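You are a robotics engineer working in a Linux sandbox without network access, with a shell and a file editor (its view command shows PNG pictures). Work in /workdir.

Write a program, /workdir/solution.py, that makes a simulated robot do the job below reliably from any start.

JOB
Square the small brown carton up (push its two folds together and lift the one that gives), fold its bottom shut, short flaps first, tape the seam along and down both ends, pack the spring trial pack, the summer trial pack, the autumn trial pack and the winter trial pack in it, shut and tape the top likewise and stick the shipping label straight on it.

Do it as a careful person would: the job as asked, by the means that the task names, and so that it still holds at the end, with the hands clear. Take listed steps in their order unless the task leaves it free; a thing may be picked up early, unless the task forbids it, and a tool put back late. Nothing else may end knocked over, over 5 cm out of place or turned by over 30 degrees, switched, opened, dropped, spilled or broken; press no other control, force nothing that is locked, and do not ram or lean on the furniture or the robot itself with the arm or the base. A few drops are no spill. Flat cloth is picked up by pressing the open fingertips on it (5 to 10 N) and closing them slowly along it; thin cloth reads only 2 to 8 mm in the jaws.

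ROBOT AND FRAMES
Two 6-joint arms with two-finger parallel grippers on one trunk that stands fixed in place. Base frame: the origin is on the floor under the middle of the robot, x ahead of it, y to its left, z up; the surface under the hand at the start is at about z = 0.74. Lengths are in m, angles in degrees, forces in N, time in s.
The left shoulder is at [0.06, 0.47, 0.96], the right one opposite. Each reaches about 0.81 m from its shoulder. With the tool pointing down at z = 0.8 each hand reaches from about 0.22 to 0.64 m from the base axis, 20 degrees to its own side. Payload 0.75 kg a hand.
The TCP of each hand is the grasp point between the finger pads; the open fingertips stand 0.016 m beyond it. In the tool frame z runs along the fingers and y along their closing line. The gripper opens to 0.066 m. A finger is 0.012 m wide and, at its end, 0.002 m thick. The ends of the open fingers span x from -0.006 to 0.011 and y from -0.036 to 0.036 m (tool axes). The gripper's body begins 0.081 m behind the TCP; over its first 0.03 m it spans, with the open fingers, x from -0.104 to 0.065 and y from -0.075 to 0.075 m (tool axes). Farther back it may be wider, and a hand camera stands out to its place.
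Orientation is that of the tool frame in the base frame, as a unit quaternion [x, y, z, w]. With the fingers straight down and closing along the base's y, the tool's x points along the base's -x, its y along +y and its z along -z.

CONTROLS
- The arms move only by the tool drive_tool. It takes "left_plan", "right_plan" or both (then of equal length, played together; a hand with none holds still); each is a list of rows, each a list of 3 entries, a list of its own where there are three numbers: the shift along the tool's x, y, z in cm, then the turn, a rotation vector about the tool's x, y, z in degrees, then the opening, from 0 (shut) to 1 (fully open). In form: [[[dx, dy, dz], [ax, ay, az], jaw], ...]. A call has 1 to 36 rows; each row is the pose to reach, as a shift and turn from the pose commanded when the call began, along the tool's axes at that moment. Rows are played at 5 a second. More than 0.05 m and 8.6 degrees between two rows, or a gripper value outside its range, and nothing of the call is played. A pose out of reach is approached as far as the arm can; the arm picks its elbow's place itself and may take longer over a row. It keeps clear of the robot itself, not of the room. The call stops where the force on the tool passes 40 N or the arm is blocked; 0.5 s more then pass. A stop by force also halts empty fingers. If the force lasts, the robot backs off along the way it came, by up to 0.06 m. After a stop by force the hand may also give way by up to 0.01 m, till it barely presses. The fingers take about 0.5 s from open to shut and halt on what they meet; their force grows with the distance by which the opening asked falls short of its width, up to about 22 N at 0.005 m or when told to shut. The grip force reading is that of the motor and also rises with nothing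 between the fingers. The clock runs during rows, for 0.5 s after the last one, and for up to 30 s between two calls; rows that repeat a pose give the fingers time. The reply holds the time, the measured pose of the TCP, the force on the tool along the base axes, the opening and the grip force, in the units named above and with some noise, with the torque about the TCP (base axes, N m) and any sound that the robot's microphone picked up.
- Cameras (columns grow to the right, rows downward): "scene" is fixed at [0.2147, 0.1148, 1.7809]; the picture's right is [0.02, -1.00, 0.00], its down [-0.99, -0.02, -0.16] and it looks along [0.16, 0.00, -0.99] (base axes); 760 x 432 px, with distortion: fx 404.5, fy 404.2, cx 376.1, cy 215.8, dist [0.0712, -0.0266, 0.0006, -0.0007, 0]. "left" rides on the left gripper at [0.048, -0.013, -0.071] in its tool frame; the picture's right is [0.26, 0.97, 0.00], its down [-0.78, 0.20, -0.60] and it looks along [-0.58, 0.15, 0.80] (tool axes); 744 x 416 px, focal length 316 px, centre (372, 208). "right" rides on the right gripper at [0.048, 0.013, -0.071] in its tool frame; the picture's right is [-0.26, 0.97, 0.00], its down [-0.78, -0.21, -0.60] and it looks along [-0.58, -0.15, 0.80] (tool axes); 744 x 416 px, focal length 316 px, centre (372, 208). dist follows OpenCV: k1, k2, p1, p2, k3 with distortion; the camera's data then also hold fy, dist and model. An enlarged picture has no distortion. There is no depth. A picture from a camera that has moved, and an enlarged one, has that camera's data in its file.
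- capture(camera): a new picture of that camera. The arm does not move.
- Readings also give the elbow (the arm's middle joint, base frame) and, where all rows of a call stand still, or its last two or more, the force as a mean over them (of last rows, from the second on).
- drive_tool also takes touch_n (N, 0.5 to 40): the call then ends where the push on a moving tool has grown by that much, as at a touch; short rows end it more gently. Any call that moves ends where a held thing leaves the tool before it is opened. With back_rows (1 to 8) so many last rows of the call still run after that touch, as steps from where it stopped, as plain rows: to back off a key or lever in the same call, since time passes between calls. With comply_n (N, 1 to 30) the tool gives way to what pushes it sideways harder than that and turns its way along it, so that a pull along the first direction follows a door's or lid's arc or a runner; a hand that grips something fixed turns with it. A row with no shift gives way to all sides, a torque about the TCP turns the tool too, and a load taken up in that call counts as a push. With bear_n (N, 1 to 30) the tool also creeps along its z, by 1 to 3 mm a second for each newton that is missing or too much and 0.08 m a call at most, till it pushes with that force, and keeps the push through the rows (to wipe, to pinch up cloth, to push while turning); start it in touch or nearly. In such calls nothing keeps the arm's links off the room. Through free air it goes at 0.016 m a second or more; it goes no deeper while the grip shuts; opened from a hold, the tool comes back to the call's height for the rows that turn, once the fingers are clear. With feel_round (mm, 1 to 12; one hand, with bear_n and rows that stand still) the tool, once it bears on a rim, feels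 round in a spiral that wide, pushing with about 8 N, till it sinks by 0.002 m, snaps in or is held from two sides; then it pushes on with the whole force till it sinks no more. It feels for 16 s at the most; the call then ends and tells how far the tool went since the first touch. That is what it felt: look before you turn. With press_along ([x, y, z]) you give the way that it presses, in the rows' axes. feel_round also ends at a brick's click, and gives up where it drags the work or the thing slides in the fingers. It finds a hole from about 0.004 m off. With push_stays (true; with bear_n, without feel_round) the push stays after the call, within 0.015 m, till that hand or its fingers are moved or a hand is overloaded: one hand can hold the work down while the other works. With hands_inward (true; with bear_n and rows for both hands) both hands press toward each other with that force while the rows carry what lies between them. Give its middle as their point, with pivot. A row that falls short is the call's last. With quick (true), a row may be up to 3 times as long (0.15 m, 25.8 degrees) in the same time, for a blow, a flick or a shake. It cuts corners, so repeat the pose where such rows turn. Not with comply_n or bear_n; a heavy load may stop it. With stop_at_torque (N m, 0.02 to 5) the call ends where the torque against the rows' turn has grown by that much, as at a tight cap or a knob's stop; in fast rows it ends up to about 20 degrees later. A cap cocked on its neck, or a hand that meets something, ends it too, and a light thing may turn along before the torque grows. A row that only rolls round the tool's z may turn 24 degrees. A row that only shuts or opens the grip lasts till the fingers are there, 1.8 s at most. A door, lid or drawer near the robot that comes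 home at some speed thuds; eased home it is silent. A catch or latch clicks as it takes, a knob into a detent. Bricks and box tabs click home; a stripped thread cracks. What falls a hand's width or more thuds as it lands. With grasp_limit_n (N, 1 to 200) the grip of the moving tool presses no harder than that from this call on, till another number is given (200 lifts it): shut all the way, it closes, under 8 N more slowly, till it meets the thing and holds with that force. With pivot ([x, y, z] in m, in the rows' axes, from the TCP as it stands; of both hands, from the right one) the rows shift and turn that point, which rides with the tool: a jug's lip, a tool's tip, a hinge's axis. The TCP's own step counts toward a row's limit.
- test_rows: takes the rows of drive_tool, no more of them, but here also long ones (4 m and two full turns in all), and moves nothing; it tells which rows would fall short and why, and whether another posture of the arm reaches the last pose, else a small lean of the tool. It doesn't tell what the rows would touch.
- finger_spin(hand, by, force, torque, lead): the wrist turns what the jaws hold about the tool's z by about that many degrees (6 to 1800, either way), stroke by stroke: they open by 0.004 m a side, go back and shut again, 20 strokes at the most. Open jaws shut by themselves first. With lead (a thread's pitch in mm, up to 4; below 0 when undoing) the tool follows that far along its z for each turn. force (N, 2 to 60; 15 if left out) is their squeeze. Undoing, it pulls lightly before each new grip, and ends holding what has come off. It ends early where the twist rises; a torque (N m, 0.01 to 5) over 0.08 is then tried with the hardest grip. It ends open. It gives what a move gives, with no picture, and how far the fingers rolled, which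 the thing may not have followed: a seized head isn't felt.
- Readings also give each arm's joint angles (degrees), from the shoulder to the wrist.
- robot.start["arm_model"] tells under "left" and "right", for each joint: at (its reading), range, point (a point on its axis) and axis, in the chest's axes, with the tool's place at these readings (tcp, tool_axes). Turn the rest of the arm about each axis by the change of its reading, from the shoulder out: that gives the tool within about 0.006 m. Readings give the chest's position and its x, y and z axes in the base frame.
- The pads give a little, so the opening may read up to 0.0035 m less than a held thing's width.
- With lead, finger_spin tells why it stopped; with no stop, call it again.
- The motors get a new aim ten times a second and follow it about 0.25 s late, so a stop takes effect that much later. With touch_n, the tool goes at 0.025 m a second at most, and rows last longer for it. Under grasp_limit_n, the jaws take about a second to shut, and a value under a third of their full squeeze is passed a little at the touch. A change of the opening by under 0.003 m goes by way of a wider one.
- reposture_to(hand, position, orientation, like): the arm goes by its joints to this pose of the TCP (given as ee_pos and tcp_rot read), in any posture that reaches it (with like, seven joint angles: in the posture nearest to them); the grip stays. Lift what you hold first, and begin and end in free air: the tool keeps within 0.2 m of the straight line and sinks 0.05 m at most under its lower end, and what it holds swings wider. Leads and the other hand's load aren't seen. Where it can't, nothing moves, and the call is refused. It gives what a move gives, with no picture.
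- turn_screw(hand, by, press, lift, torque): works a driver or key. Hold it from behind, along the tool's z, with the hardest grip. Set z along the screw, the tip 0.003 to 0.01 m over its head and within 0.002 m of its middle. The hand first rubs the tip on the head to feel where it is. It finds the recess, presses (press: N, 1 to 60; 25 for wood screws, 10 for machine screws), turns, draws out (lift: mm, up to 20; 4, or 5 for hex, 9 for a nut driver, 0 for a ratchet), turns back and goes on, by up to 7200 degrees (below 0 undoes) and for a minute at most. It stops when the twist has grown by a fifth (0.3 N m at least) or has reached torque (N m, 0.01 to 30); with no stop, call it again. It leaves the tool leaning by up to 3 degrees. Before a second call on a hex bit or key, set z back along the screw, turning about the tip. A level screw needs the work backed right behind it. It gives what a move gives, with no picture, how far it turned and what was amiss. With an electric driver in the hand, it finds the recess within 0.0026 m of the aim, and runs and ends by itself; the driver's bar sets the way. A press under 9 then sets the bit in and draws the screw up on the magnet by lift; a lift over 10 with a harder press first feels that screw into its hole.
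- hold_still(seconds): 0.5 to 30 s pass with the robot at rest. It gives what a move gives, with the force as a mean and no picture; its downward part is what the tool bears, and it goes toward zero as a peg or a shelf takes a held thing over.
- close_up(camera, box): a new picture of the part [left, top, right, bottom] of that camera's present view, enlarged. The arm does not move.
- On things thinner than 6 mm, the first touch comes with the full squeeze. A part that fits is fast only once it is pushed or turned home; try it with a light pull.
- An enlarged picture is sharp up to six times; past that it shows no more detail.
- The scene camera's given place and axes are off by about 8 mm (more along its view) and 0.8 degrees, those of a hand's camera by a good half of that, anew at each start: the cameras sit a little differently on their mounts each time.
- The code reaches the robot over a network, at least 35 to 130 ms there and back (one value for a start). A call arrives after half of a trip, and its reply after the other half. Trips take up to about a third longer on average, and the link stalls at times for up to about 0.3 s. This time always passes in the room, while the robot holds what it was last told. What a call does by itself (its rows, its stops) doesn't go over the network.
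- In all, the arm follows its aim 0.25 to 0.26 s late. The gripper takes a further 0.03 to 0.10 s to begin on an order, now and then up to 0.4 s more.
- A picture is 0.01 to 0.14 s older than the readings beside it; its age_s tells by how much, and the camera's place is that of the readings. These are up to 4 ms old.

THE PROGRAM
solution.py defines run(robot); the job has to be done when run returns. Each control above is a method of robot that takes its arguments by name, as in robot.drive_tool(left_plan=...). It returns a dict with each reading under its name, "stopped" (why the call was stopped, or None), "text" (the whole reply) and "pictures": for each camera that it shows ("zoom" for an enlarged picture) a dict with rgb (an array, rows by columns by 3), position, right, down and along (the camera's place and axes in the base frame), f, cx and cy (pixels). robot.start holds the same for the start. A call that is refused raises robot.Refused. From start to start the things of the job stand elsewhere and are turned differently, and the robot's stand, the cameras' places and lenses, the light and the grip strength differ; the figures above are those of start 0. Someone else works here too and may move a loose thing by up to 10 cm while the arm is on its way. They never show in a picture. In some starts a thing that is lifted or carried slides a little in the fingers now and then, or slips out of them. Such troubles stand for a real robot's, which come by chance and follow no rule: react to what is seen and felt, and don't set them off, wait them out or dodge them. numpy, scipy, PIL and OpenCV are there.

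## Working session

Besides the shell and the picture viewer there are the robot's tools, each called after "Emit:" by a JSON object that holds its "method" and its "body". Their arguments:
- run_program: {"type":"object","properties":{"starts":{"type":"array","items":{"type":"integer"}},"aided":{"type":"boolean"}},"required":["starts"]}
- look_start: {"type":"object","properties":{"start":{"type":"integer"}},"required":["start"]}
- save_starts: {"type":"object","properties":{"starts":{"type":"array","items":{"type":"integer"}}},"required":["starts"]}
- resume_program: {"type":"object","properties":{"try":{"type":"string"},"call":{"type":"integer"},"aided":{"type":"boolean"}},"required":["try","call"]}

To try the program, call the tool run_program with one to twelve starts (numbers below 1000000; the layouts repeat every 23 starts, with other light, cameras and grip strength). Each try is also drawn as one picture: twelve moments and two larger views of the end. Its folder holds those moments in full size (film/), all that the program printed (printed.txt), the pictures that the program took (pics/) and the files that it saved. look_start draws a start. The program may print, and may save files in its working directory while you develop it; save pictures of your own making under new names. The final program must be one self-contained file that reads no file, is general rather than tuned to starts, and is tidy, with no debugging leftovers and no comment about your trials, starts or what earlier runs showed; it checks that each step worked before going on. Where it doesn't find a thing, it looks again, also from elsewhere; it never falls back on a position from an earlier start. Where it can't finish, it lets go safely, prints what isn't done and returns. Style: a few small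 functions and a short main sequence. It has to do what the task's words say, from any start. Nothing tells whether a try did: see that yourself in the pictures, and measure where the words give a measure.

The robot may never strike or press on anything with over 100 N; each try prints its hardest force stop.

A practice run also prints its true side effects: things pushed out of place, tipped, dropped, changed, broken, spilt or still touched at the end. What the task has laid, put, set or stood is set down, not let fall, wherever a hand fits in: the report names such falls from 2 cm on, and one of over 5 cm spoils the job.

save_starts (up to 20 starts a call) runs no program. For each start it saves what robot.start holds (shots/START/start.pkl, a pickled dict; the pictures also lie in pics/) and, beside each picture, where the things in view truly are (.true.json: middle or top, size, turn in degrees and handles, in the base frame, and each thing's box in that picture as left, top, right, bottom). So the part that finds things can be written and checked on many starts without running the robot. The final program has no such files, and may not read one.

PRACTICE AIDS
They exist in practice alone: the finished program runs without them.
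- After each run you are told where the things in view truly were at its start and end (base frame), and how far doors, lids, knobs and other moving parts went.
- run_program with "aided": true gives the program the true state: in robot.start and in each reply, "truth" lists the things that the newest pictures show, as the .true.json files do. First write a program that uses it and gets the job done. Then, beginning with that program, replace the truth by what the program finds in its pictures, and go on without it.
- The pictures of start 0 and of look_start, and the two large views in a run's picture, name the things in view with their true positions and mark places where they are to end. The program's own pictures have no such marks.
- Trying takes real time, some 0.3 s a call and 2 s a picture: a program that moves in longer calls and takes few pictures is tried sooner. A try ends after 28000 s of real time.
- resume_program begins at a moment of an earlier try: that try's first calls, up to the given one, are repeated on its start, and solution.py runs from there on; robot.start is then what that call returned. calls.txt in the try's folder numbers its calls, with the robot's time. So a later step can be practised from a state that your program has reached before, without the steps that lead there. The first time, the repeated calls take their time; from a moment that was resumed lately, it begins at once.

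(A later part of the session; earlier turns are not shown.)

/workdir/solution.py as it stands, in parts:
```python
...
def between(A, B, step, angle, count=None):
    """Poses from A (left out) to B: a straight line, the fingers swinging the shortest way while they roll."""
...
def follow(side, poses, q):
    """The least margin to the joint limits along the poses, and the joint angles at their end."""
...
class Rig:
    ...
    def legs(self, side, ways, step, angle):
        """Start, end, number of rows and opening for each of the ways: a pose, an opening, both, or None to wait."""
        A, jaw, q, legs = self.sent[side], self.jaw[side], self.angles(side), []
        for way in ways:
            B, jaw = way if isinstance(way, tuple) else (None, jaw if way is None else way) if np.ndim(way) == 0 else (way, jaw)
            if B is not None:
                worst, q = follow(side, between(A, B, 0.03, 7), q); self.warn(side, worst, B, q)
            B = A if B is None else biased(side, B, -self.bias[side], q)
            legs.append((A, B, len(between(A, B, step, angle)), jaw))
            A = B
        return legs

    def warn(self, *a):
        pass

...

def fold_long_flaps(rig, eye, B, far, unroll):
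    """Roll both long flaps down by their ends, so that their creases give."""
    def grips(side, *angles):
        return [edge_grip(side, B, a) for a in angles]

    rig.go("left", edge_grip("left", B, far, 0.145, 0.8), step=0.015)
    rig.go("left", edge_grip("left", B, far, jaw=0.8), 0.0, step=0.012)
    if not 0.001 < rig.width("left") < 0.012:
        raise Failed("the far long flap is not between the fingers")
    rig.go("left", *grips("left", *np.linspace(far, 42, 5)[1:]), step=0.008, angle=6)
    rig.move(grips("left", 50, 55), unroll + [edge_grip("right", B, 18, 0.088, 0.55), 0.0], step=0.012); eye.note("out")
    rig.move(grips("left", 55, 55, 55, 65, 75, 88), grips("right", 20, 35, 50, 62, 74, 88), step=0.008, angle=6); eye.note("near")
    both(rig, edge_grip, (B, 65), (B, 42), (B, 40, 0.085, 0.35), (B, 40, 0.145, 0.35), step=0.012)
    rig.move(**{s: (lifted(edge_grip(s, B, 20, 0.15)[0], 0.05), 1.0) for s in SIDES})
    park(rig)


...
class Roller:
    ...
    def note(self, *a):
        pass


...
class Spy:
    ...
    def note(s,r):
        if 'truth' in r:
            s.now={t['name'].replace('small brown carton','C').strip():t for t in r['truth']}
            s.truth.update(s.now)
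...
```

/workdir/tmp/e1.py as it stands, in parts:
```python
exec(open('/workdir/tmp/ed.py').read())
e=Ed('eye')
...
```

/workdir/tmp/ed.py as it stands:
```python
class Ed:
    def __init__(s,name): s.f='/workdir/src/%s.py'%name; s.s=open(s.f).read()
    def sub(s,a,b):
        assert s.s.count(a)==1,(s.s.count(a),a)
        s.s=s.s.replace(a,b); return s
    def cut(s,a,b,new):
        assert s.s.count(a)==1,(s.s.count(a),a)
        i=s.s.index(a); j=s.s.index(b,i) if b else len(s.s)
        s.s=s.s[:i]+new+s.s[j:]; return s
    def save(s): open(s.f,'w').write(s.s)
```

```bash
cd /workdir; cat > tmp/e.py <<'EOF'
exec(open('/workdir/tmp/ed.py').read())
Ed('job').sub('def fold_long_flaps(rig, eye, B, far, unroll):','def fold_long_flaps(rig, B, far, unroll):').sub('    fold_long_flaps(rig, eye, B, far, unroll)','    fold_long_flaps(rig, B, far, unroll)').sub('0.0], step=0.012); eye.note("out")','0.0], step=0.012)').sub('; eye.note("near")','').save()
Ed('rig').sub('worst, q = follow(side, between(A, B, 0.03, 7), q); self.warn(side, worst, B, q)','q = follow(side, between(A, B, 0.03, 7), q)[1]').save()
EOF
python3 tmp/e.py; python3 mk.py; python3 tmp/lint.py solution.py | grep -v 'unused local'; rm -rf tmp/src_105; cp -r src tmp/src_105
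```

```text
1928 lines
unused globals {'run', 'set_aside', 'pack'}
unknown attrs set()
longest [143, 143, 144, 145, 145, 146, 151, 151, 154, 157, 162, 162]
```

Emit:
{"method": "run_program", "body": {"starts": [287,288,289,290,291,292,293,294,295,296,297,300]}}

```text
start 287: the program ran to its end; ended at 1085 s after 616 calls; force stops 0; side effects: none; picture: runs/105_start287/film.png
truly, at the start (base frame, m): spring trial pack middle [0.31, 0.357, 0.76], turned -109.0 degrees; small brown carton inside top [0.343, -0.122, 0.818], turned -88.0 degrees; summer trial pack middle [0.29, 0.193, 0.76], turned 73.0 degrees; autumn trial pack middle [0.442, 0.344, 0.76], turned 149.0 degrees; winter trial pack middle [0.438, 0.141, 0.76], turned 128.0 degrees; shipping label middle [0.575, 0.171, 0.815], turned -97.0 degrees; small brown carton left bottom flap middle [0.301, -0.088, 0.748], turned to 0.0 degrees (shut 90.0, open 0.0); small brown carton front bottom flap middle [0.298, -0.123, 0.742], turned to 0.0 degrees (shut 90.0, open 0.0); small brown carton left wall middle [0.386, -0.085, 0.748], turned to 2.0 degrees (shut 90.0, open 0.0); small brown carton left top flap middle [0.471, -0.083, 0.748], turned to 0.0 degrees (shut 90.0, open 0.0); label feeder middle [0.601, 0.168, 0.777], turned -97.0 degrees; small brown carton back bottom flap middle [0.303, -0.273, 0.751], turned to 0.0 degrees (shut 90.0, open 0.0); small brown carton front top flap middle [0.476, -0.118, 0.742], turned to 0.0 degrees (shut 90.0, open 0.0); small brown carton back wall middle [0.392, -0.27, 0.751], turned to 178.0 degrees (shut 90.0, open 0.0); small brown carton back top flap middle [0.48, -0.268, 0.751], turned to 0.0 degrees (shut 90.0, open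 0.0)
truly, at the end (base frame, m): small brown carton middle [0.433, -0.081, 0.792], turned -45.0 degrees; shipping label middle [0.405, -0.119, 0.845], turned -135.0 degrees; red tape gun middle [0.419, -0.497, 0.769], turned 18.0 degrees; small brown carton back wall middle [0.326, -0.191, 0.792], turned to 90.1 degrees (shut 90.0, open 0.0); small brown carton back top flap middle [0.353, -0.164, 0.843], turned to 89.7 degrees (shut 90.0, open 0.0); small brown carton right top flap middle [0.432, -0.188, 0.839], turned to 90.0 degrees (shut 90.0, open 0.0); small brown carton right wall middle [0.459, -0.215, 0.792], turned to 89.9 degrees (shut 90.0, open 0.0)
truly, parts that move: small brown carton left bottom flap turns from 90 (shut) to 0 (open) degrees: 0 at the start, -8.3 to 105.1 on the way, 89.7 at the end; small brown carton front bottom flap turns from 90 (shut) to 0 (open) degrees: 0 at the start, -1.1 to 90.3 on the way, 90 at the end; small brown carton left wall turns from 90 (shut) to 0 (open) degrees: 2 at the start, 2 to 135 on the way, 89.8 at the end; small brown carton left top flap turns from 90 (shut) to 0 (open) degrees: 0 at the start, 0 to 98 on the way, 90 at the end; small brown carton back bottom flap turns from 90 (shut) to 0 (open) degrees: 0 at the start, -1.3 to 90.3 on the way, 90 at the end; small brown carton front top flap turns from 90 (shut) to 0 (open) degrees: 0 at the start, -48.1 to 90.3 on the way, 90.3 at the end; small brown carton back wall turns from 90 (shut) to 0 (open) degrees: 178 at the start, 45 to 178 on the way, 90.1 at the end; small brown carton back top flap turns from 90 (shut) to 0 (open) degrees: 0 at the start, -2.6 to 90.3 on the way, 89.7 at the end
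The label lies 0.3 degrees off the carton's length.
The carton is packed, taped and labelled.

start 288: the program ran to its end; ended at 1046 s after 606 calls; force stops 0; side effects: none; picture: runs/105_start288/film.png
truly, at the start (base frame, m): small brown carton middle [0.37, -0.062, 0.742], turned -82.0 degrees; spring trial pack middle [0.336, 0.341, 0.76], turned 54.0 degrees; small brown carton inside top [0.325, -0.068, 0.818], turned -82.0 degrees; summer trial pack middle [0.368, 0.179, 0.76], turned 5.0 degrees; autumn trial pack middle [0.467, 0.372, 0.76], turned 123.0 degrees; winter trial pack middle [0.468, 0.219, 0.76], turned -4.0 degrees; shipping label middle [0.566, 0.208, 0.815], turned -107.0 degrees; small brown carton left bottom flap middle [0.281, -0.039, 0.748], turned to 0.0 degrees (shut 90.0, open 0.0); small brown carton left wall middle [0.365, -0.028, 0.748], turned to 2.0 degrees (shut 90.0, open 0.0); small brown carton front bottom flap middle [0.281, -0.074, 0.742], turned to 0.0 degrees (shut 90.0, open 0.0); small brown carton left top flap middle [0.449, -0.016, 0.748], turned to 0.0 degrees (shut 90.0, open 0.0); small brown carton front top flap middle [0.458, -0.051, 0.742], turned to 0.0 degrees (shut 90.0, open 0.0); small brown carton back bottom flap middle [0.302, -0.223, 0.751], turned to 0.0 degrees (shut 90.0, open 0.0); small brown carton back wall middle [0.39, -0.211, 0.751], turned to 178.0 degrees (shut 90.0, open 0.0); small brown carton back top flap middle [0.478, -0.199, 0.751], turned to 0.0 degrees (shut 90.0, open 0.0); label feeder middle [0.591, 0.201, 0.777], turned -107.0 degrees
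truly, at the end (base frame, m): small brown carton middle [0.425, -0.086, 0.792], turned -46.0 degrees; shipping label middle [0.391, -0.123, 0.845], turned -136.0 degrees; small brown carton back top flap middle [0.342, -0.167, 0.843], turned to 89.7 degrees (shut 90.0, open 0.0); small brown carton back wall middle [0.314, -0.193, 0.792], turned to 90.3 degrees (shut 90.0, open 0.0); small brown carton right top flap middle [0.42, -0.193, 0.839], turned to 90.0 degrees (shut 90.0, open 0.0); small brown carton right wall middle [0.447, -0.22, 0.792], turned to 89.7 degrees (shut 90.0, open 0.0); small brown carton front top flap middle [0.397, -0.113, 0.843], turned to 90.3 degrees (shut 90.0, open 0.0); small brown carton left top flap middle [0.318, -0.086, 0.839], turned to 90.0 degrees (shut 90.0, open 0.0); small brown carton left wall middle [0.292, -0.059, 0.792], turned to 89.7 degrees (shut 90.0, open 0.0)
truly, parts that move: small brown carton left bottom flap turns from 90 (shut) to 0 (open) degrees: 0 at the start, -8.9 to 104.7 on the way, 89.7 at the end; small brown carton left wall turns from 90 (shut) to 0 (open) degrees: 2 at the start, 2 to 135 on the way, 89.7 at the end; small brown carton front bottom flap turns from 90 (shut) to 0 (open) degrees: 0 at the start, -1.5 to 90.3 on the way, 90 at the end; small brown carton left top flap turns from 90 (shut) to 0 (open) degrees: 0 at the start, 0 to 98 on the way, 90 at the end; small brown carton front top flap turns from 90 (shut) to 0 (open) degrees: 0 at the start, -46 to 90.3 on the way, 90.3 at the end; small brown carton back bottom flap turns from 90 (shut) to 0 (open) degrees: 0 at the start, -1.5 to 90.3 on the way, 90 at the end; small brown carton back wall turns from 90 (shut) to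 0 (open) degrees: 178 at the start, 45 to 178 on the way, 90.3 at the end; small brown carton back top flap turns from 90 (shut) to 0 (open) degrees: 0 at the start, -3.7 to 90.3 on the way, 89.7 at the end
The label lies 0.4 degrees off the carton's length.
The carton is packed, taped and labelled.

start 289: the program ran to its end; ended at 819 s after 470 calls; force stops 2, the hardest at 50 N; side effects: none; picture: runs/105_start289/film.png
truly, at the start (base frame, m): spring trial pack middle [0.492, 0.397, 0.76], turned -111.0 degrees; small brown carton inside top [0.477, -0.011, 0.818], turned 170.0 degrees; summer trial pack middle [0.332, 0.201, 0.76], turned -103.0 degrees; autumn trial pack middle [0.311, 0.329, 0.76], turned 144.0 degrees; winter trial pack middle [0.474, 0.22, 0.76], turned -144.0 degrees; shipping label middle [0.613, 0.222, 0.815], turned -72.0 degrees; small brown carton back wall middle [0.321, -0.028, 0.751], turned to 178.0 degrees (shut 90.0, open 0.0); small brown carton back bottom flap middle [0.337, 0.059, 0.751], turned to 0.0 degrees (shut 90.0, open 0.0); small brown carton back top flap middle [0.306, -0.116, 0.751], turned to 0.0 degrees (shut 90.0, open 0.0); label feeder middle [0.637, 0.23, 0.777], turned -72.0 degrees; small brown carton front bottom flap middle [0.484, 0.033, 0.742], turned to 0.0 degrees (shut 90.0, open 0.0); small brown carton left wall middle [0.504, -0.061, 0.748], turned to 2.0 degrees (shut 90.0, open 0.0); small brown carton front top flap middle [0.454, -0.142, 0.742], turned to 0.0 degrees (shut 90.0, open 0.0); small brown carton left bottom flap middle [0.518, 0.023, 0.748], turned to 0.0 degrees (shut 90.0, open 0.0); small brown carton left top flap middle [0.489,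 -0.144, 0.748], turned to 0.0 degrees (shut 90.0, open 0.0)
truly, at the end (base frame, m): small brown carton middle [0.439, -0.044, 0.792], turned -82.0 degrees; spring trial pack middle [0.375, -0.112, 0.767], turned 8.0 degrees; small brown carton inside top [0.363, -0.055, 0.748], turned -82.0 degrees; summer trial pack middle [0.366, 0.0, 0.767], turned -172.0 degrees; autumn trial pack middle [0.263, 0.26, 0.76], turned 145.0 degrees; winter trial pack middle [0.392, 0.274, 0.76], turned -120.0 degrees; shipping label middle [0.613, 0.222, 0.815], turned -72.0 degrees; red tape gun middle [0.482, -0.49, 0.769], turned 11.0 degrees; small brown carton left top flap middle [0.348, 0.048, 0.877], turned to 10.6 degrees (shut 90.0, open 0.0); small brown carton right top flap middle [0.38, -0.166, 0.877], turned to 0.0 degrees (shut 90.0, open 0.0); small brown carton left wall middle [0.347, 0.055, 0.792], turned to 89.5 degrees (shut 90.0, open 0.0)
truly, parts that move: small brown carton back wall turns from 90 (shut) to 0 (open) degrees: 178 at the start, 45 to 178 on the way, 90.5 at the end; small brown carton back bottom flap turns from 90 (shut) to 0 (open) degrees: 0 at the start, 0 to 90.3 on the way, 90 at the end; small brown carton back top flap turns from 90 (shut) to 0 (open) degrees: 0 at the start, -3.5 to 1.7 on the way, 1.4 at the end; small brown carton front bottom flap turns from 90 (shut) to 0 (open) degrees: 0 at the start, 0 to 90.3 on the way, 90 at the end; small brown carton left wall turns from 90 (shut) to 0 (open) degrees: 2 at the start, 2 to 135 on the way, 89.5 at the end; small brown carton front top flap turns from 90 (shut) to 0 (open) degrees: 0 at the start, -49.7 to 5.2 on the way, -22.6 at the end; small brown carton left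 bottom flap turns from 90 (shut) to 0 (open) degrees: 0 at the start, -6.3 to 105.2 on the way, 89.7 at the end; small brown carton left top flap turns from 90 (shut) to 0 (open) degrees: 0 at the start, 0 to 23.1 on the way, 10.6 at the end
pack: stopped in row 8 (left hand): the force on the tool passed its limit at 50 N (the readings are from after the stop); the commanded pose is now the measured one
pack: stopped in row 8 (left hand): the force on the tool passed its limit at 42 N (the readings are from after the stop); the commanded pose is now the measured one
pack: a pose is out of reach
pack: the autumn pack is not between the fingers
Not done: packing the autumn pack, packing the winter pack, folding the top, taping the top, sticking the label on, putting the tape gun back.

start 290: the program ran to its end; ended at 1088 s after 634 calls; force stops 0; side effects: none; picture: runs/105_start290/film.png
truly, at the start (base frame, m): small brown carton middle [0.462, -0.097, 0.742], turned -69.0 degrees; spring trial pack middle [0.413, 0.293, 0.76], turned -151.0 degrees; small brown carton inside top [0.42, -0.113, 0.818], turned -69.0 degrees; summer trial pack middle [0.403, 0.133, 0.76], turned -70.0 degrees; autumn trial pack middle [0.547, 0.334, 0.76], turned -167.0 degrees; winter trial pack middle [0.548, 0.189, 0.76], turned -131.0 degrees; shipping label middle [0.674, 0.184, 0.815], turned -108.0 degrees; small brown carton left bottom flap middle [0.37, -0.095, 0.748], turned to 0.0 degrees (shut 90.0, open 0.0); small brown carton front bottom flap middle [0.379, -0.129, 0.742], turned to 0.0 degrees (shut 90.0, open 0.0); small brown carton left wall middle [0.449, -0.064, 0.748], turned to 2.0 degrees (shut 90.0, open 0.0); small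 brown carton left top flap middle [0.528, -0.033, 0.748], turned to 0.0 degrees (shut 90.0, open 0.0); small brown carton back bottom flap middle [0.433, -0.269, 0.751], turned to 0.0 degrees (shut 90.0, open 0.0); small brown carton front top flap middle [0.545, -0.065, 0.742], turned to 0.0 degrees (shut 90.0, open 0.0); small brown carton back wall middle [0.516, -0.237, 0.751], turned to 178.0 degrees (shut 90.0, open 0.0); label feeder middle [0.699, 0.175, 0.777], turned -108.0 degrees
truly, at the end (base frame, m): small brown carton middle [0.454, -0.096, 0.792], turned -47.0 degrees; shipping label middle [0.423, -0.13, 0.845], turned -136.0 degrees; small brown carton back top flap middle [0.37, -0.175, 0.843], turned to 89.9 degrees (shut 90.0, open 0.0); small brown carton back wall middle [0.342, -0.201, 0.792], turned to 90.3 degrees (shut 90.0, open 0.0); small brown carton right top flap middle [0.448, -0.202, 0.839], turned to 90.0 degrees (shut 90.0, open 0.0); small brown carton right wall middle [0.474, -0.23, 0.792], turned to 89.7 degrees (shut 90.0, open 0.0); red tape gun middle [0.52, -0.49, 0.769], turned -26.0 degrees; small brown carton left top flap middle [0.348, -0.094, 0.839], turned to 90.0 degrees (shut 90.0, open 0.0); small brown carton front top flap middle [0.426, -0.122, 0.843], turned to 90.3 degrees (shut 90.0, open 0.0); small brown carton left wall middle [0.321, -0.067, 0.792], turned to 89.7 degrees (shut 90.0, open 0.0)
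truly, parts that move: small brown carton left bottom flap turns from 90 (shut) to 0 (open) degrees: 0 at the start, -5 to 104.9 on the way, 89.7 at the end; small brown carton front bottom flap turns from 90 (shut) to 0 (open) degrees: 0 at the start, -1.5 to 90.3 on the way, 90 at the end; small brown carton left wall turns from 90 (shut) to 0 (open) degrees: 2 at the start, 2 to 135 on the way, 89.7 at the end; small brown carton left top flap turns from 90 (shut) to 0 (open) degrees: 0 at the start, 0 to 98 on the way, 90 at the end; small brown carton back bottom flap turns from 90 (shut) to 0 (open) degrees: 0 at the start, -1.5 to 90.3 on the way, 90 at the end; small brown carton front top flap turns from 90 (shut) to 0 (open) degrees: 0 at the start, -50.1 to 90.3 on the way, 90.3 at the end; small brown carton back wall turns from 90 (shut) to 0 (open) degrees: 178 at the start, 45 to 178 on the way, 90.3 at the end; small brown carton back top flap turns from 90 (shut) to 0 (open) degrees: 0 at the start, -3 to 90.3 on the way, 89.9 at the end
set aside: the summer pack is not between the fingers
The label lies 0.5 degrees off the carton's length.
The carton is packed, taped and labelled.

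start 291: the program ran to its end; ended at 1154 s after 677 calls; force stops 0; side effects: none; picture: runs/105_start291/film.png
truly, at the start (base frame, m): small brown carton middle [0.459, -0.066, 0.742], turned -104.0 degrees; spring trial pack middle [0.283, 0.343, 0.76], turned -18.0 degrees; small brown carton inside top [0.416, -0.055, 0.818], turned -104.0 degrees; summer trial pack middle [0.338, 0.151, 0.76], turned -15.0 degrees; autumn trial pack middle [0.476, 0.328, 0.76], turned -133.0 degrees; winter trial pack middle [0.464, 0.158, 0.76], turned -41.0 degrees; shipping label middle [0.617, 0.159, 0.815], turned -76.0 degrees; small brown carton left bottom flap middle [0.385, -0.011, 0.748], turned to 0.0 degrees (shut 90.0, open 0.0); small brown carton front bottom flap middle [0.373, -0.044, 0.742], turned to 0.0 degrees (shut 90.0, open 0.0); small brown carton back bottom flap middle [0.336, -0.189, 0.751], turned to 0.0 degrees (shut 90.0, open 0.0); small brown carton left wall middle [0.468, -0.032, 0.748], turned to 2.0 degrees (shut 90.0, open 0.0); small brown carton back wall middle [0.422, -0.211, 0.751], turned to 178.0 degrees (shut 90.0, open 0.0); label feeder middle [0.642, 0.165, 0.777], turned -76.0 degrees; small brown carton left top flap middle [0.55, -0.053, 0.748], turned to 0.0 degrees (shut 90.0, open 0.0); small brown carton front top flap middle [0.545, -0.088, 0.742], turned to 0.0 degrees (shut 90.0, open 0.0); small brown carton back top flap middle [0.508, -0.233, 0.751], turned to 0.0 degrees (shut 90.0, open 0.0)
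truly, at the end (base frame, m): small brown carton middle [0.429, -0.093, 0.792], turned -48.0 degrees; shipping label middle [0.399, -0.134, 0.845], turned -138.0 degrees; red tape gun middle [0.402, -0.501, 0.769], turned 21.0 degrees; small brown carton back top flap middle [0.345, -0.172, 0.843], turned to 89.9 degrees (shut 90.0, open 0.0); small brown carton right top flap middle [0.421, -0.201, 0.839], turned to 90.0 degrees (shut 90.0, open 0.0); small brown carton back wall middle [0.316, -0.197, 0.792], turned to 90.9 degrees (shut 90.0, open 0.0); small brown carton right wall middle [0.447, -0.229, 0.792], turned to 89.1 degrees (shut 90.0, open 0.0); small brown carton front top flap middle [0.401, -0.119, 0.843], turned to 90.3 degrees (shut 90.0, open 0.0); small brown carton left top flap middle [0.324, -0.09, 0.839], turned to 90.0 degrees (shut 90.0, open 0.0); small brown carton left wall middle [0.298, -0.062, 0.792], turned to 89.1 degrees (shut 90.0, open 0.0)
truly, parts that move: small brown carton left bottom flap turns from 90 (shut) to 0 (open) degrees: 0 at the start, -8.7 to 105.1 on the way, 89.7 at the end; small brown carton front bottom flap turns from 90 (shut) to 0 (open) degrees: 0 at the start, -1.5 to 90.3 on the way, 90 at the end; small brown carton back bottom flap turns from 90 (shut) to 0 (open) degrees: 0 at the start, -1.5 to 90.3 on the way, 90 at the end; small brown carton left wall turns from 90 (shut) to 0 (open) degrees: 2 at the start, 2 to 135 on the way, 89.1 at the end; small brown carton back wall turns from 90 (shut) to 0 (open) degrees: 178 at the start, 45 to 178 on the way, 90.9 at the end; small brown carton left top flap turns from 90 (shut) to 0 (open) degrees: 0 at the start, 0 to 98 on the way, 90 at the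 end; small brown carton front top flap turns from 90 (shut) to 0 (open) degrees: 0 at the start, -44 to 90.3 on the way, 90.3 at the end; small brown carton back top flap turns from 90 (shut) to 0 (open) degrees: 0 at the start, -3.7 to 90.3 on the way, 89.9 at the end
set aside: the winter pack has slipped out of the fingers
tape seam: the tape gun has slipped out of the fingers
The label lies 0.5 degrees off the carton's length.
The carton is packed, taped and labelled.

start 292: the program ran to its end; ended at 1106 s after 624 calls; force stops 1, the hardest at 40 N; side effects: none; picture: runs/105_start292/film.png
truly, at the start (base frame, m): small brown carton middle [0.361, -0.102, 0.742], turned -94.0 degrees; spring trial pack middle [0.299, 0.165, 0.76], turned -164.0 degrees; small brown carton inside top [0.317, -0.099, 0.818], turned -94.0 degrees; summer trial pack middle [0.489, 0.309, 0.76], turned -56.0 degrees; autumn trial pack middle [0.506, 0.165, 0.76], turned 118.0 degrees; winter trial pack middle [0.321, 0.291, 0.76], turned 90.0 degrees; shipping label middle [0.615, 0.195, 0.815], turned -99.0 degrees; small brown carton left bottom flap middle [0.279, -0.062, 0.748], turned to 0.0 degrees (shut 90.0, open 0.0); small brown carton front bottom flap middle [0.273, -0.097, 0.742], turned to 0.0 degrees (shut 90.0, open 0.0); small brown carton left wall middle [0.364, -0.067, 0.748], turned to 2.0 degrees (shut 90.0, open 0.0); small brown carton left top flap middle [0.449, -0.073, 0.748], turned to 0.0 degrees (shut 90.0, open 0.0); small brown carton back bottom flap middle [0.263, -0.246, 0.751], turned to 0.0 degrees (shut 90.0, open 0.0); small brown carton front top flap middle [0.45, -0.108, 0.742], turned to 0.0 degrees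 (shut 90.0, open 0.0); small brown carton back wall middle [0.352, -0.252, 0.751], turned to 178.0 degrees (shut 90.0, open 0.0); small brown carton back top flap middle [0.44, -0.258, 0.751], turned to 0.0 degrees (shut 90.0, open 0.0); label feeder middle [0.641, 0.191, 0.777], turned -99.0 degrees
truly, at the end (base frame, m): small brown carton middle [0.433, -0.084, 0.792], turned -46.0 degrees; shipping label middle [0.398, -0.123, 0.845], turned -137.0 degrees; red tape gun middle [0.447, -0.509, 0.769], turned 10.0 degrees; small brown carton back wall middle [0.323, -0.191, 0.792], turned to 90.7 degrees (shut 90.0, open 0.0); small brown carton back top flap middle [0.351, -0.165, 0.843], turned to 89.9 degrees (shut 90.0, open 0.0); small brown carton right top flap middle [0.429, -0.191, 0.839], turned to 90.0 degrees (shut 90.0, open 0.0)
truly, parts that move: small brown carton left bottom flap turns from 90 (shut) to 0 (open) degrees: 0 at the start, -8.5 to 105.8 on the way, 89.7 at the end; small brown carton front bottom flap turns from 90 (shut) to 0 (open) degrees: 0 at the start, 0 to 90.3 on the way, 90 at the end; small brown carton left wall turns from 90 (shut) to 0 (open) degrees: 2 at the start, 2 to 135 on the way, 89.3 at the end; small brown carton left top flap turns from 90 (shut) to 0 (open) degrees: 0 at the start, 0 to 98.1 on the way, 90 at the end; small brown carton back bottom flap turns from 90 (shut) to 0 (open) degrees: 0 at the start, 0 to 90.3 on the way, 90 at the end; small brown carton front top flap turns from 90 (shut) to 0 (open) degrees: 0 at the start, -52.3 to 90.3 on the way, 90.3 at the end; small brown carton back wall turns from 90 (shut) to 0 (open) degrees: 178 at the start, 45 to 178 on the way, 90.7 at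 the end; small brown carton back top flap turns from 90 (shut) to 0 (open) degrees: 0 at the start, -3.4 to 90.3 on the way, 89.9 at the end
square up: stopped in row 5 (right hand): the force on the tool passed its limit at 40 N (the readings are from after the stop); the commanded pose is now the measured one
The label lies 0.0 degrees off the carton's length.
The carton is packed, taped and labelled.

start 293: the program ran to its end; ended at 1165 s after 704 calls; force stops 0; side effects: none; picture: runs/105_start293/film.png
truly, at the start (base frame, m): small brown carton middle [0.45, -0.045, 0.742], turned -90.0 degrees; spring trial pack middle [0.491, 0.368, 0.76], turned -33.0 degrees; small brown carton inside top [0.405, -0.045, 0.818], turned -90.0 degrees; summer trial pack middle [0.389, 0.096, 0.76], turned 90.0 degrees; autumn trial pack middle [0.331, 0.26, 0.76], turned -12.0 degrees; winter trial pack middle [0.502, 0.12, 0.76], turned -88.0 degrees; shipping label middle [0.605, 0.23, 0.815], turned -90.0 degrees; small brown carton front bottom flap middle [0.361, -0.045, 0.742], turned to 0.0 degrees (shut 90.0, open 0.0); small brown carton left bottom flap middle [0.365, -0.01, 0.748], turned to 0.0 degrees (shut 90.0, open 0.0); small brown carton back bottom flap middle [0.361, -0.195, 0.751], turned to 0.0 degrees (shut 90.0, open 0.0); small brown carton left wall middle [0.45, -0.01, 0.748], turned to 2.0 degrees (shut 90.0, open 0.0); small brown carton back wall middle [0.45, -0.195, 0.751], turned to 178.0 degrees (shut 90.0, open 0.0); small brown carton left top flap middle [0.535, -0.01, 0.748], turned to 0.0 degrees (shut 90.0, open 0.0); small brown carton front top flap middle [0.539, -0.045, 0.742], turned to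 0.0 degrees (shut 90.0, open 0.0); small brown carton back top flap middle [0.539, -0.195, 0.751], turned to 0.0 degrees (shut 90.0, open 0.0); label feeder middle [0.631, 0.23, 0.777], turned -90.0 degrees
truly, at the end (base frame, m): small brown carton middle [0.427, -0.087, 0.792], turned -48.0 degrees; shipping label middle [0.47, -0.034, 0.74], turned -55.0 degrees; small brown carton back top flap middle [0.341, -0.165, 0.843], turned to 89.6 degrees (shut 90.0, open 0.0); small brown carton back wall middle [0.313, -0.191, 0.792], turned to 90.1 degrees (shut 90.0, open 0.0); small brown carton right top flap middle [0.419, -0.193, 0.839], turned to 90.0 degrees (shut 90.0, open 0.0); red tape gun middle [0.484, -0.461, 0.769], turned 15.0 degrees; small brown carton right wall middle [0.445, -0.222, 0.792], turned to 89.9 degrees (shut 90.0, open 0.0); small brown carton front top flap middle [0.398, -0.113, 0.843], turned to 90.3 degrees (shut 90.0, open 0.0); small brown carton left top flap middle [0.32, -0.084, 0.839], turned to 90.0 degrees (shut 90.0, open 0.0); small brown carton left wall middle [0.294, -0.056, 0.792], turned to 89.9 degrees (shut 90.0, open 0.0)
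truly, parts that move: small brown carton front bottom flap turns from 90 (shut) to 0 (open) degrees: 0 at the start, -0.5 to 90.3 on the way, 90 at the end; small brown carton left bottom flap turns from 90 (shut) to 0 (open) degrees: 0 at the start, -11.7 to 105.2 on the way, 89.7 at the end; small brown carton back bottom flap turns from 90 (shut) to 0 (open) degrees: 0 at the start, -1 to 90.3 on the way, 90 at the end; small brown carton left wall turns from 90 (shut) to 0 (open) degrees: 2 at the start, 2 to 135 on the way, 89.9 at the end; small brown carton back wall turns from 90 (shut) to 0 (open) degrees: 178 at the start, 45 to 178 on the way, 90.1 at the end; small brown carton left top flap turns from 90 (shut) to 0 (open) degrees: 0 at the start, 0 to 98 on the way, 90 at the end; small brown carton front top flap turns from 90 (shut) to 0 (open) degrees: 0 at the start, -44 to 90.3 on the way, 90.3 at the end; small brown carton back top flap turns from 90 (shut) to 0 (open) degrees: 0 at the start, -2.9 to 90.3 on the way, 89.6 at the end
set aside: the summer pack is not between the fingers
stick label: the label is not on the carton
stick label: the label is not seen
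stick label: the label is not seen
stick label: the label is not seen
Not done: sticking the label on, putting the tape gun back.

start 294: the program ran to its end; ended at 1003 s after 596 calls; force stops 0; side effects: none; picture: runs/105_start294/film.png
truly, at the start (base frame, m): small brown carton middle [0.406, -0.092, 0.742], turned -67.0 degrees; spring trial pack middle [0.382, 0.418, 0.76], turned 66.0 degrees; small brown carton inside top [0.365, -0.11, 0.818], turned -67.0 degrees; summer trial pack middle [0.458, 0.211, 0.76], turned -89.0 degrees; autumn trial pack middle [0.318, 0.137, 0.76], turned 31.0 degrees; winter trial pack middle [0.381, 0.31, 0.76], turned 60.0 degrees; shipping label middle [0.588, 0.171, 0.815], turned -94.0 degrees; small brown carton left bottom flap middle [0.314, -0.093, 0.748], turned to 0.0 degrees (shut 90.0, open 0.0); small brown carton left wall middle [0.392, -0.06, 0.748], turned to 2.0 degrees (shut 90.0, open 0.0); small brown carton front bottom flap middle [0.324, -0.127, 0.742], turned to 0.0 degrees (shut 90.0, open 0.0); small brown carton left top flap middle [0.47, -0.027, 0.748], turned to 0.0 degrees (shut 90.0, open 0.0); label feeder middle [0.614, 0.17, 0.777], turned -94.0 degrees; small brown carton front top flap middle [0.487, -0.057, 0.742], turned to 0.0 degrees (shut 90.0, open 0.0); small brown carton back bottom flap middle [0.383, -0.265, 0.751], turned to 0.0 degrees (shut 90.0, open 0.0); small brown carton back wall middle [0.465, -0.23, 0.751], turned to 178.0 degrees (shut 90.0, open 0.0); small brown carton back top flap middle [0.546, -0.195, 0.751], turned to 0.0 degrees (shut 90.0, open 0.0)
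truly, at the end (base frame, m): small brown carton middle [0.44, -0.086, 0.792], turned -47.0 degrees; shipping label middle [0.408, -0.124, 0.845], turned -137.0 degrees; red tape gun middle [0.457, -0.435, 0.769], turned 23.0 degrees; small brown carton back top flap middle [0.355, -0.164, 0.843], turned to 89.8 degrees (shut 90.0, open 0.0); small brown carton back wall middle [0.327, -0.19, 0.792], turned to 90.3 degrees (shut 90.0, open 0.0); small brown carton right top flap middle [0.433, -0.192, 0.839], turned to 89.9 degrees (shut 90.0, open 0.0); small brown carton right wall middle [0.459, -0.22, 0.792], turned to 89.7 degrees (shut 90.0, open 0.0); small brown carton front top flap middle [0.412, -0.112, 0.843], turned to 90.2 degrees (shut 90.0, open 0.0); small brown carton left top flap middle [0.333, -0.084, 0.839], turned to 89.9 degrees (shut 90.0, open 0.0); small brown carton left wall middle [0.307, -0.056, 0.792], turned to 89.7 degrees (shut 90.0, open 0.0)
truly, parts that move: small brown carton left bottom flap turns from 90 (shut) to 0 (open) degrees: 0 at the start, -6.4 to 105.3 on the way, 89.7 at the end; small brown carton left wall turns from 90 (shut) to 0 (open) degrees: 2 at the start, 2 to 135 on the way, 89.7 at the end; small brown carton front bottom flap turns from 90 (shut) to 0 (open) degrees: 0 at the start, 0 to 90.3 on the way, 90 at the end; small brown carton left top flap turns from 90 (shut) to 0 (open) degrees: 0 at the start, 0 to 98.1 on the way, 89.9 at the end; small brown carton front top flap turns from 90 (shut) to 0 (open) degrees: 0 at the start, -51.8 to 90.3 on the way, 90.2 at the end; small brown carton back bottom flap turns from 90 (shut) to 0 (open) degrees: 0 at the start, 0 to 90.3 on the way, 90 at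 the end; small brown carton back wall turns from 90 (shut) to 0 (open) degrees: 178 at the start, 45 to 178 on the way, 90.3 at the end; small brown carton back top flap turns from 90 (shut) to 0 (open) degrees: 0 at the start, -4.8 to 90.3 on the way, 89.8 at the end
pack: the spring pack is not between the fingers
The label lies 0.4 degrees off the carton's length.
The carton is packed, taped and labelled.

start 295: the program ran to its end; ended at 1112 s after 631 calls; force stops 0; side effects: none; picture: runs/105_start295/film.png
truly, at the start (base frame, m): small brown carton middle [0.434, -0.071, 0.742], turned -62.0 degrees; spring trial pack middle [0.413, 0.264, 0.76], turned -78.0 degrees; small brown carton inside top [0.395, -0.091, 0.818], turned -62.0 degrees; summer trial pack middle [0.383, 0.127, 0.76], turned 3.0 degrees; autumn trial pack middle [0.527, 0.279, 0.76], turned -93.0 degrees; winter trial pack middle [0.493, 0.145, 0.76], turned -29.0 degrees; shipping label middle [0.664, 0.191, 0.815], turned -101.0 degrees; small brown carton left bottom flap middle [0.343, -0.079, 0.748], turned to 0.0 degrees (shut 90.0, open 0.0); small brown carton front bottom flap middle [0.356, -0.112, 0.742], turned to 0.0 degrees (shut 90.0, open 0.0); small brown carton left wall middle [0.418, -0.04, 0.748], turned to 2.0 degrees (shut 90.0, open 0.0); small brown carton back bottom flap middle [0.425, -0.245, 0.751], turned to 0.0 degrees (shut 90.0, open 0.0); small brown carton left top flap middle [0.493, 0.0, 0.748], turned to 0.0 degrees (shut 90.0, open 0.0); small brown carton back wall middle [0.504, -0.203, 0.751], turned to 178.0 degrees (shut 90.0, open 0.0); small brown carton front top flap middle [0.513, -0.029, 0.742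], turned to 0.0 degrees (shut 90.0, open 0.0); small brown carton back top flap middle [0.583, -0.162, 0.751], turned to 0.0 degrees (shut 90.0, open 0.0); red tape gun middle [0.524, -0.424, 0.769], turned 33.0 degrees
truly, at the end (base frame, m): small brown carton middle [0.461, -0.091, 0.792], turned -46.0 degrees; shipping label middle [0.429, -0.13, 0.845], turned -137.0 degrees; small brown carton back top flap middle [0.378, -0.172, 0.843], turned to 90.1 degrees (shut 90.0, open 0.0); small brown carton back wall middle [0.35, -0.198, 0.792], turned to 90.2 degrees (shut 90.0, open 0.0); small brown carton right top flap middle [0.457, -0.198, 0.839], turned to 90.0 degrees (shut 90.0, open 0.0); small brown carton right wall middle [0.483, -0.225, 0.792], turned to 89.8 degrees (shut 90.0, open 0.0); red tape gun middle [0.536, -0.418, 0.769], turned 35.0 degrees; small brown carton left top flap middle [0.354, -0.092, 0.839], turned to 90.0 degrees (shut 90.0, open 0.0); small brown carton front top flap middle [0.433, -0.118, 0.843], turned to 90.3 degrees (shut 90.0, open 0.0); small brown carton left wall middle [0.328, -0.065, 0.792], turned to 89.8 degrees (shut 90.0, open 0.0)
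truly, parts that move: small brown carton left bottom flap turns from 90 (shut) to 0 (open) degrees: 0 at the start, -8.1 to 104.9 on the way, 89.7 at the end; small brown carton front bottom flap turns from 90 (shut) to 0 (open) degrees: 0 at the start, 0 to 90.3 on the way, 90 at the end; small brown carton left wall turns from 90 (shut) to 0 (open) degrees: 2 at the start, 2 to 135 on the way, 89.8 at the end; small brown carton back bottom flap turns from 90 (shut) to 0 (open) degrees: 0 at the start, 0 to 90.3 on the way, 90 at the end; small brown carton left top flap turns from 90 (shut) to 0 (open) degrees: 0 at the start, 0 to 98 on the way, 90 at the end; small brown carton back wall turns from 90 (shut) to 0 (open) degrees: 178 at the start, 45 to 178 on the way, 90.2 at the end; small brown carton front top flap turns from 90 (shut) to 0 (open) degrees: 0 at the start, -46.5 to 90.3 on the way, 90.3 at the end; small brown carton back top flap turns from 90 (shut) to 0 (open) degrees: 0 at the start, -2.9 to 90.3 on the way, 90.1 at the end
The label lies 1.2 degrees off the carton's length.
The carton is packed, taped and labelled.

start 296: the program ran to its end; ended at 447 s after 279 calls; force stops 2, the hardest at 40 N; side effects: none; picture: runs/105_start296/film.png
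truly, at the start (base frame, m): small brown carton middle [0.4, -0.045, 0.742], turned -90.0 degrees; spring trial pack middle [0.305, 0.27, 0.76], turned -88.0 degrees; small brown carton inside top [0.355, -0.045, 0.818], turned -90.0 degrees; summer trial pack middle [0.377, 0.191, 0.76], turned -106.0 degrees; autumn trial pack middle [0.43, 0.27, 0.76], turned -91.0 degrees; winter trial pack middle [0.441, 0.348, 0.76], turned 96.0 degrees; shipping label middle [0.555, 0.23, 0.815], turned -90.0 degrees; small brown carton left bottom flap middle [0.315, -0.01, 0.748], turned to 0.0 degrees (shut 90.0, open 0.0); small brown carton front bottom flap middle [0.311, -0.045, 0.742], turned to 0.0 degrees (shut 90.0, open 0.0); small brown carton left wall middle [0.4, -0.01, 0.748], turned to 2.0 degrees (shut 90.0, open 0.0); small brown carton back bottom flap middle [0.311, -0.195, 0.751], turned to 0.0 degrees (shut 90.0, open 0.0); small brown carton left top flap middle [0.485, -0.01, 0.748], turned to 0.0 degrees (shut 90.0, open 0.0); small brown carton back wall middle [0.4, -0.195, 0.751], turned to 178.0 degrees (shut 90.0, open 0.0); small brown carton front top flap middle [0.489, -0.045, 0.742], turned to 0.0 degrees (shut 90.0, open 0.0); small brown carton back top flap middle [0.489, -0.195, 0.751], turned to 0.0 degrees (shut 90.0, open 0.0); label feeder middle [0.581, 0.23, 0.777], turned -90.0 degrees
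truly, at the end (base frame, m): small brown carton middle [0.402, -0.047, 0.742], turned -91.0 degrees; spring trial pack middle [0.295, 0.271, 0.76], turned -91.0 degrees; small brown carton inside top [0.358, -0.047, 0.818], turned -91.0 degrees; summer trial pack middle [0.351, 0.42, 0.76], turned -90.0 degrees; autumn trial pack middle [0.556, 0.399, 0.76], turned -60.0 degrees; winter trial pack middle [0.441, 0.348, 0.76], turned 96.0 degrees; shipping label middle [0.555, 0.23, 0.815], turned -90.0 degrees; red tape gun middle [0.414, -0.476, 0.769], turned 10.0 degrees; small brown carton right bottom flap middle [0.315, -0.231, 0.749], turned to 0.0 degrees (shut 90.0, open 0.0); small brown carton back bottom flap middle [0.312, -0.195, 0.761], turned to 0.1 degrees (shut 90.0, open 0.0)
truly, parts that move: small brown carton left bottom flap turns from 90 (shut) to 0 (open) degrees: 0 at the start, 0 to 0 on the way, -0 at the end; small brown carton front bottom flap turns from 90 (shut) to 0 (open) degrees: 0 at the start, 0 to 0.3 on the way, 0.3 at the end; small brown carton left wall turns from 90 (shut) to 0 (open) degrees: 2 at the start, 2 to 92.6 on the way, 5.8 at the end; small brown carton back bottom flap turns from 90 (shut) to 0 (open) degrees: 0 at the start, 0 to 0.1 on the way, 0.1 at the end; small brown carton left top flap turns from 90 (shut) to 0 (open) degrees: 0 at the start, 0 to 5.3 on the way, -0 at the end; small brown carton back wall turns from 90 (shut) to 0 (open) degrees: 178 at the start, 87.4 to 178 on the way, 174.2 at the end; small brown carton front top flap turns from 90 (shut) to 0 (open) degrees: 0 at the start, 0 to 0.7 on the way, 0.7 at the end; small brown carton back top flap turns from 90 (shut) to 0 (open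) degrees: 0 at the start, 0 to 0.1 on the way, 0.1 at the end
set aside: the autumn pack has slipped out of the fingers
square up: stopped in row 3 (right hand): the force on the tool passed its limit at 40 N (the readings are from after the stop); the commanded pose is now the measured one
square up: the carton has sprung back
square up: stopped in row 3 (right hand): the force on the tool passed its limit at 40 N (the readings are from after the stop); the commanded pose is now the measured one
square up: the carton has sprung back
Not done: squaring the carton up, standing it on end, folding the bottom, taping the bottom, turning it over, opening the top, packing the spring pack, packing the summer pack, packing the autumn pack, packing the winter pack, folding the top, taping the top, sticking the label on, putting the tape gun back.

start 297: the program ran to its end; ended at 1116 s after 620 calls; force stops 0; side effects: none; picture: runs/105_start297/film.png
truly, at the start (base frame, m): small brown carton middle [0.412, -0.077, 0.742], turned -82.0 degrees; spring trial pack middle [0.394, 0.375, 0.76], turned 46.0 degrees; small brown carton inside top [0.368, -0.083, 0.818], turned -82.0 degrees; summer trial pack middle [0.333, 0.224, 0.76], turned -175.0 degrees; autumn trial pack middle [0.417, 0.261, 0.76], turned 5.0 degrees; winter trial pack middle [0.439, 0.14, 0.76], turned -23.0 degrees; shipping label middle [0.543, 0.276, 0.815], turned -90.0 degrees; small brown carton left bottom flap middle [0.323, -0.054, 0.748], turned to 0.0 degrees (shut 90.0, open 0.0); small brown carton left wall middle [0.407, -0.043, 0.748], turned to 2.0 degrees (shut 90.0, open 0.0); small brown carton front bottom flap middle [0.324, -0.089, 0.742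], turned to 0.0 degrees (shut 90.0, open 0.0); small brown carton left top flap middle [0.491, -0.031, 0.748], turned to 0.0 degrees (shut 90.0, open 0.0); small brown carton front top flap middle [0.5, -0.065, 0.742], turned to 0.0 degrees (shut 90.0, open 0.0); label feeder middle [0.569, 0.276, 0.777], turned -90.0 degrees; small brown carton back bottom flap middle [0.344, -0.238, 0.751], turned to 0.0 degrees (shut 90.0, open 0.0); small brown carton back wall middle [0.432, -0.226, 0.751], turned to 178.0 degrees (shut 90.0, open 0.0); small brown carton back top flap middle [0.52, -0.214, 0.751], turned to 0.0 degrees (shut 90.0, open 0.0)
truly, at the end (base frame, m): small brown carton middle [0.433, -0.094, 0.792], turned -46.0 degrees; shipping label middle [0.396, -0.131, 0.845], turned -135.0 degrees; red tape gun middle [0.443, -0.419, 0.769], turned 22.0 degrees; label feeder middle [0.568, 0.276, 0.777], turned -90.0 degrees; small brown carton back wall middle [0.322, -0.201, 0.792], turned to 90.3 degrees (shut 90.0, open 0.0); small brown carton back top flap middle [0.35, -0.174, 0.843], turned to 89.9 degrees (shut 90.0, open 0.0); small brown carton right top flap middle [0.429, -0.201, 0.839], turned to 90.0 degrees (shut 90.0, open 0.0); small brown carton right wall middle [0.455, -0.228, 0.792], turned to 89.7 degrees (shut 90.0, open 0.0)
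truly, parts that move: small brown carton left bottom flap turns from 90 (shut) to 0 (open) degrees: 0 at the start, -7.3 to 104.7 on the way, 89.7 at the end; small brown carton left wall turns from 90 (shut) to 0 (open) degrees: 2 at the start, 2 to 135 on the way, 89.7 at the end; small brown carton front bottom flap turns from 90 (shut) to 0 (open) degrees: 0 at the start, 0 to 90.3 on the way, 90 at the end; small brown carton left top flap turns from 90 (shut) to 0 (open) degrees: 0 at the start, 0 to 98 on the way, 90 at the end; small brown carton front top flap turns from 90 (shut) to 0 (open) degrees: 0 at the start, -48 to 90.3 on the way, 90.3 at the end; small brown carton back bottom flap turns from 90 (shut) to 0 (open) degrees: 0 at the start, 0 to 90.3 on the way, 90 at the end; small brown carton back wall turns from 90 (shut) to 0 (open) degrees: 178 at the start, 45 to 178 on the way, 90.3 at the end; small brown carton back top flap turns from 90 (shut) to 0 (open) degrees: 0 at the start, -2.7 to 90.3 on the way, 89.9 at the end
The label lies 0.5 degrees off the carton's length.
The carton is packed, taped and labelled.

start 300: the program ran to its end; ended at 1046 s after 636 calls; force stops 0; side effects: none; picture: runs/105_start300/film.png
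truly, at the start (base frame, m): small brown carton middle [0.471, -0.083, 0.742], turned -66.0 degrees; spring trial pack middle [0.389, 0.313, 0.76], turned -138.0 degrees; small brown carton inside top [0.43, -0.101, 0.818], turned -66.0 degrees; summer trial pack middle [0.411, 0.158, 0.76], turned 133.0 degrees; autumn trial pack middle [0.486, 0.291, 0.76], turned -173.0 degrees; winter trial pack middle [0.525, 0.174, 0.76], turned -89.0 degrees; shipping label middle [0.652, 0.165, 0.815], turned -118.0 degrees; small brown carton left bottom flap middle [0.379, -0.085, 0.748], turned to 0.0 degrees (shut 90.0, open 0.0); small brown carton front bottom flap middle [0.389, -0.119, 0.742], turned to 0.0 degrees (shut 90.0, open 0.0); small brown carton left wall middle [0.456, -0.051, 0.748], turned to 2.0 degrees (shut 90.0, open 0.0); small brown carton back bottom flap middle [0.449, -0.256, 0.751], turned to 0.0 degrees (shut 90.0, open 0.0); small brown carton left top flap middle [0.534, -0.017, 0.748], turned to 0.0 degrees (shut 90.0, open 0.0); small brown carton front top flap middle [0.552, -0.047, 0.742], turned to 0.0 degrees (shut 90.0, open 0.0); small brown carton back wall middle [0.531, -0.22, 0.751], turned to 178.0 degrees (shut 90.0, open 0.0); small brown carton back top flap middle [0.612, -0.184, 0.751], turned to 0.0 degrees (shut 90.0, open 0.0); label feeder middle [0.675, 0.153, 0.777], turned -118.0 degrees
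truly, at the end (base frame, m): small brown carton middle [0.465, -0.086, 0.792], turned -45.0 degrees; shipping label middle [0.433, -0.127, 0.845], turned -136.0 degrees; small brown carton back top flap middle [0.384, -0.169, 0.843], turned to 90.1 degrees (shut 90.0, open 0.0); small brown carton back wall middle [0.358, -0.196, 0.792], turned to 90.3 degrees (shut 90.0, open 0.0); small brown carton right top flap middle [0.464, -0.193, 0.839], turned to 90.0 degrees (shut 90.0, open 0.0); small brown carton right wall middle [0.491, -0.22, 0.792], turned to 89.7 degrees (shut 90.0, open 0.0); small brown carton left top flap middle [0.359, -0.089, 0.839], turned to 90.0 degrees (shut 90.0, open 0.0); small brown carton front top flap middle [0.439, -0.114, 0.843], turned to 90.3 degrees (shut 90.0, open 0.0); small brown carton left wall middle [0.332, -0.062, 0.792], turned to 89.7 degrees (shut 90.0, open 0.0); red tape gun middle [0.602, -0.478, 0.769], turned 26.0 degrees
truly, parts that move: small brown carton left bottom flap turns from 90 (shut) to 0 (open) degrees: 0 at the start, -7.5 to 104.6 on the way, 89.7 at the end; small brown carton front bottom flap turns from 90 (shut) to 0 (open) degrees: 0 at the start, -1.5 to 90.3 on the way, 90 at the end; small brown carton left wall turns from 90 (shut) to 0 (open) degrees: 2 at the start, 2 to 135 on the way, 89.7 at the end; small brown carton back bottom flap turns from 90 (shut) to 0 (open) degrees: 0 at the start, -0.9 to 90.3 on the way, 90 at the end; small brown carton left top flap turns from 90 (shut) to 0 (open) degrees: 0 at the start, 0 to 98.1 on the way, 90 at the end; small brown carton front top flap turns from 90 (shut) to 0 (open) degrees: 0 at the start, -51.6 to 90.3 on the way,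 90.3 at the end; small brown carton back wall turns from 90 (shut) to 0 (open) degrees: 178 at the start, 45 to 178 on the way, 90.3 at the end; small brown carton back top flap turns from 90 (shut) to 0 (open) degrees: 0 at the start, -4.5 to 90.3 on the way, 90.1 at the end
set aside: the winter pack has slipped out of the fingers
pack: the winter pack is not between the fingers
The label lies 0.4 degrees off the carton's length.
The carton is packed, taped and labelled.
```

```bash
cd /workdir; ls runs/105_start296; head -5 runs/105_start296/calls.txt | cut -c1-400; grep -n -i 'stop' runs/105_start296/calls.txt | cut -c1-300 | head; sed -n '165,279p' runs/105_start296/calls.txt | cut -c1-150
```

```text
calls.txt
film
film.png
pics
printed.txt
solution.py
1 0.1 s capture
2 4.9 s drive_tool
3 11.6 s drive_tool
4 11.6 s close_up
5 14.5 s drive_tool
165 276.9 s drive_tool
166 278.3 s drive_tool
167 279.7 s drive_tool
168 281.0 s drive_tool
169 282.5 s drive_tool
170 283.5 s drive_tool
171 285.1 s drive_tool
172 289.6 s drive_tool
173 291.4 s reposture_to
174 293.2 s reposture_to
175 294.6 s drive_tool
176 294.7 s capture
177 295.6 s close_up
178 295.8 s capture
179 296.5 s close_up
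180 300.3 s drive_tool
181 300.4 s close_up
182 302.2 s drive_tool
183 303.4 s drive_tool
184 305.6 s drive_tool
185 307.0 s drive_tool
186 311.1 s drive_tool
187 311.1 s capture
188 311.8 s close_up
189 315.7 s drive_tool
190 315.8 s close_up
191 317.6 s drive_tool
192 318.6 s drive_tool
193 320.8 s drive_tool
194 322.2 s drive_tool
195 326.3 s drive_tool
196 326.3 s capture
197 327.0 s close_up
198 327.3 s close_up
199 328.2 s drive_tool
200 329.8 s drive_tool
201 330.5 s drive_tool
202 331.5 s reposture_to
203 332.5 s reposture_to
204 333.6 s drive_tool
205 333.6 s capture
206 334.4 s close_up
207 334.7 s capture
208 335.5 s close_up
209 338.7 s drive_tool
210 338.8 s close_up
211 340.3 s drive_tool
212 341.3 s drive_tool
213 343.3 s drive_tool
214 344.1 s drive_tool
215 344.9 s drive_tool
216 345.6 s drive_tool
217 346.4 s drive_tool
218 347.2 s drive_tool
219 348.0 s drive_tool
220 348.7 s drive_tool
221 349.5 s drive_tool
222 351.1 s drive_tool
223 352.5 s drive_tool
224 353.5 s drive_tool
225 355.7 s drive_tool
226 361.0 s drive_tool
227 362.2 s drive_tool
228 363.7 s drive_tool
229 365.4 s drive_tool
230 367.0 s drive_tool
231 368.6 s drive_tool
232 372.8 s drive_tool
233 376.3 s drive_tool
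234 380.1 s drive_tool
235 380.2 s capture
236 380.9 s close_up
237 384.1 s drive_tool
238 384.1 s close_up
239 385.7 s drive_tool
240 390.1 s drive_tool
241 391.5 s drive_tool
242 392.8 s drive_tool
243 394.2 s drive_tool
244 395.8 s drive_tool
245 396.7 s drive_tool
246 398.3 s drive_tool
247 402.9 s drive_tool
248 404.6 s reposture_to
249 406.4 s reposture_to
250 407.8 s drive_tool
251 407.9 s capture
252 408.9 s close_up
253 409.1 s capture
254 410.0 s close_up
255 414.0 s drive_tool
256 414.0 s close_up
257 415.6 s drive_tool
258 416.6 s drive_tool
259 418.9 s drive_tool
260 420.3 s drive_tool
261 424.3 s drive_tool
262 424.4 s capture
263 425.5 s close_up
264 429.4 s drive_tool
265 429.5 s close_up
266 431.1 s drive_tool
267 432.1 s drive_tool
268 434.3 s drive_tool
269 435.7 s drive_tool
270 439.9 s drive_tool
271 439.9 s capture
272 440.8 s close_up
273 441.1 s close_up
274 442.1 s drive_tool
275 443.6 s drive_tool
276 444.4 s drive_tool
277 445.4 s reposture_to
278 446.4 s reposture_to
279 447.4 s drive_tool
```

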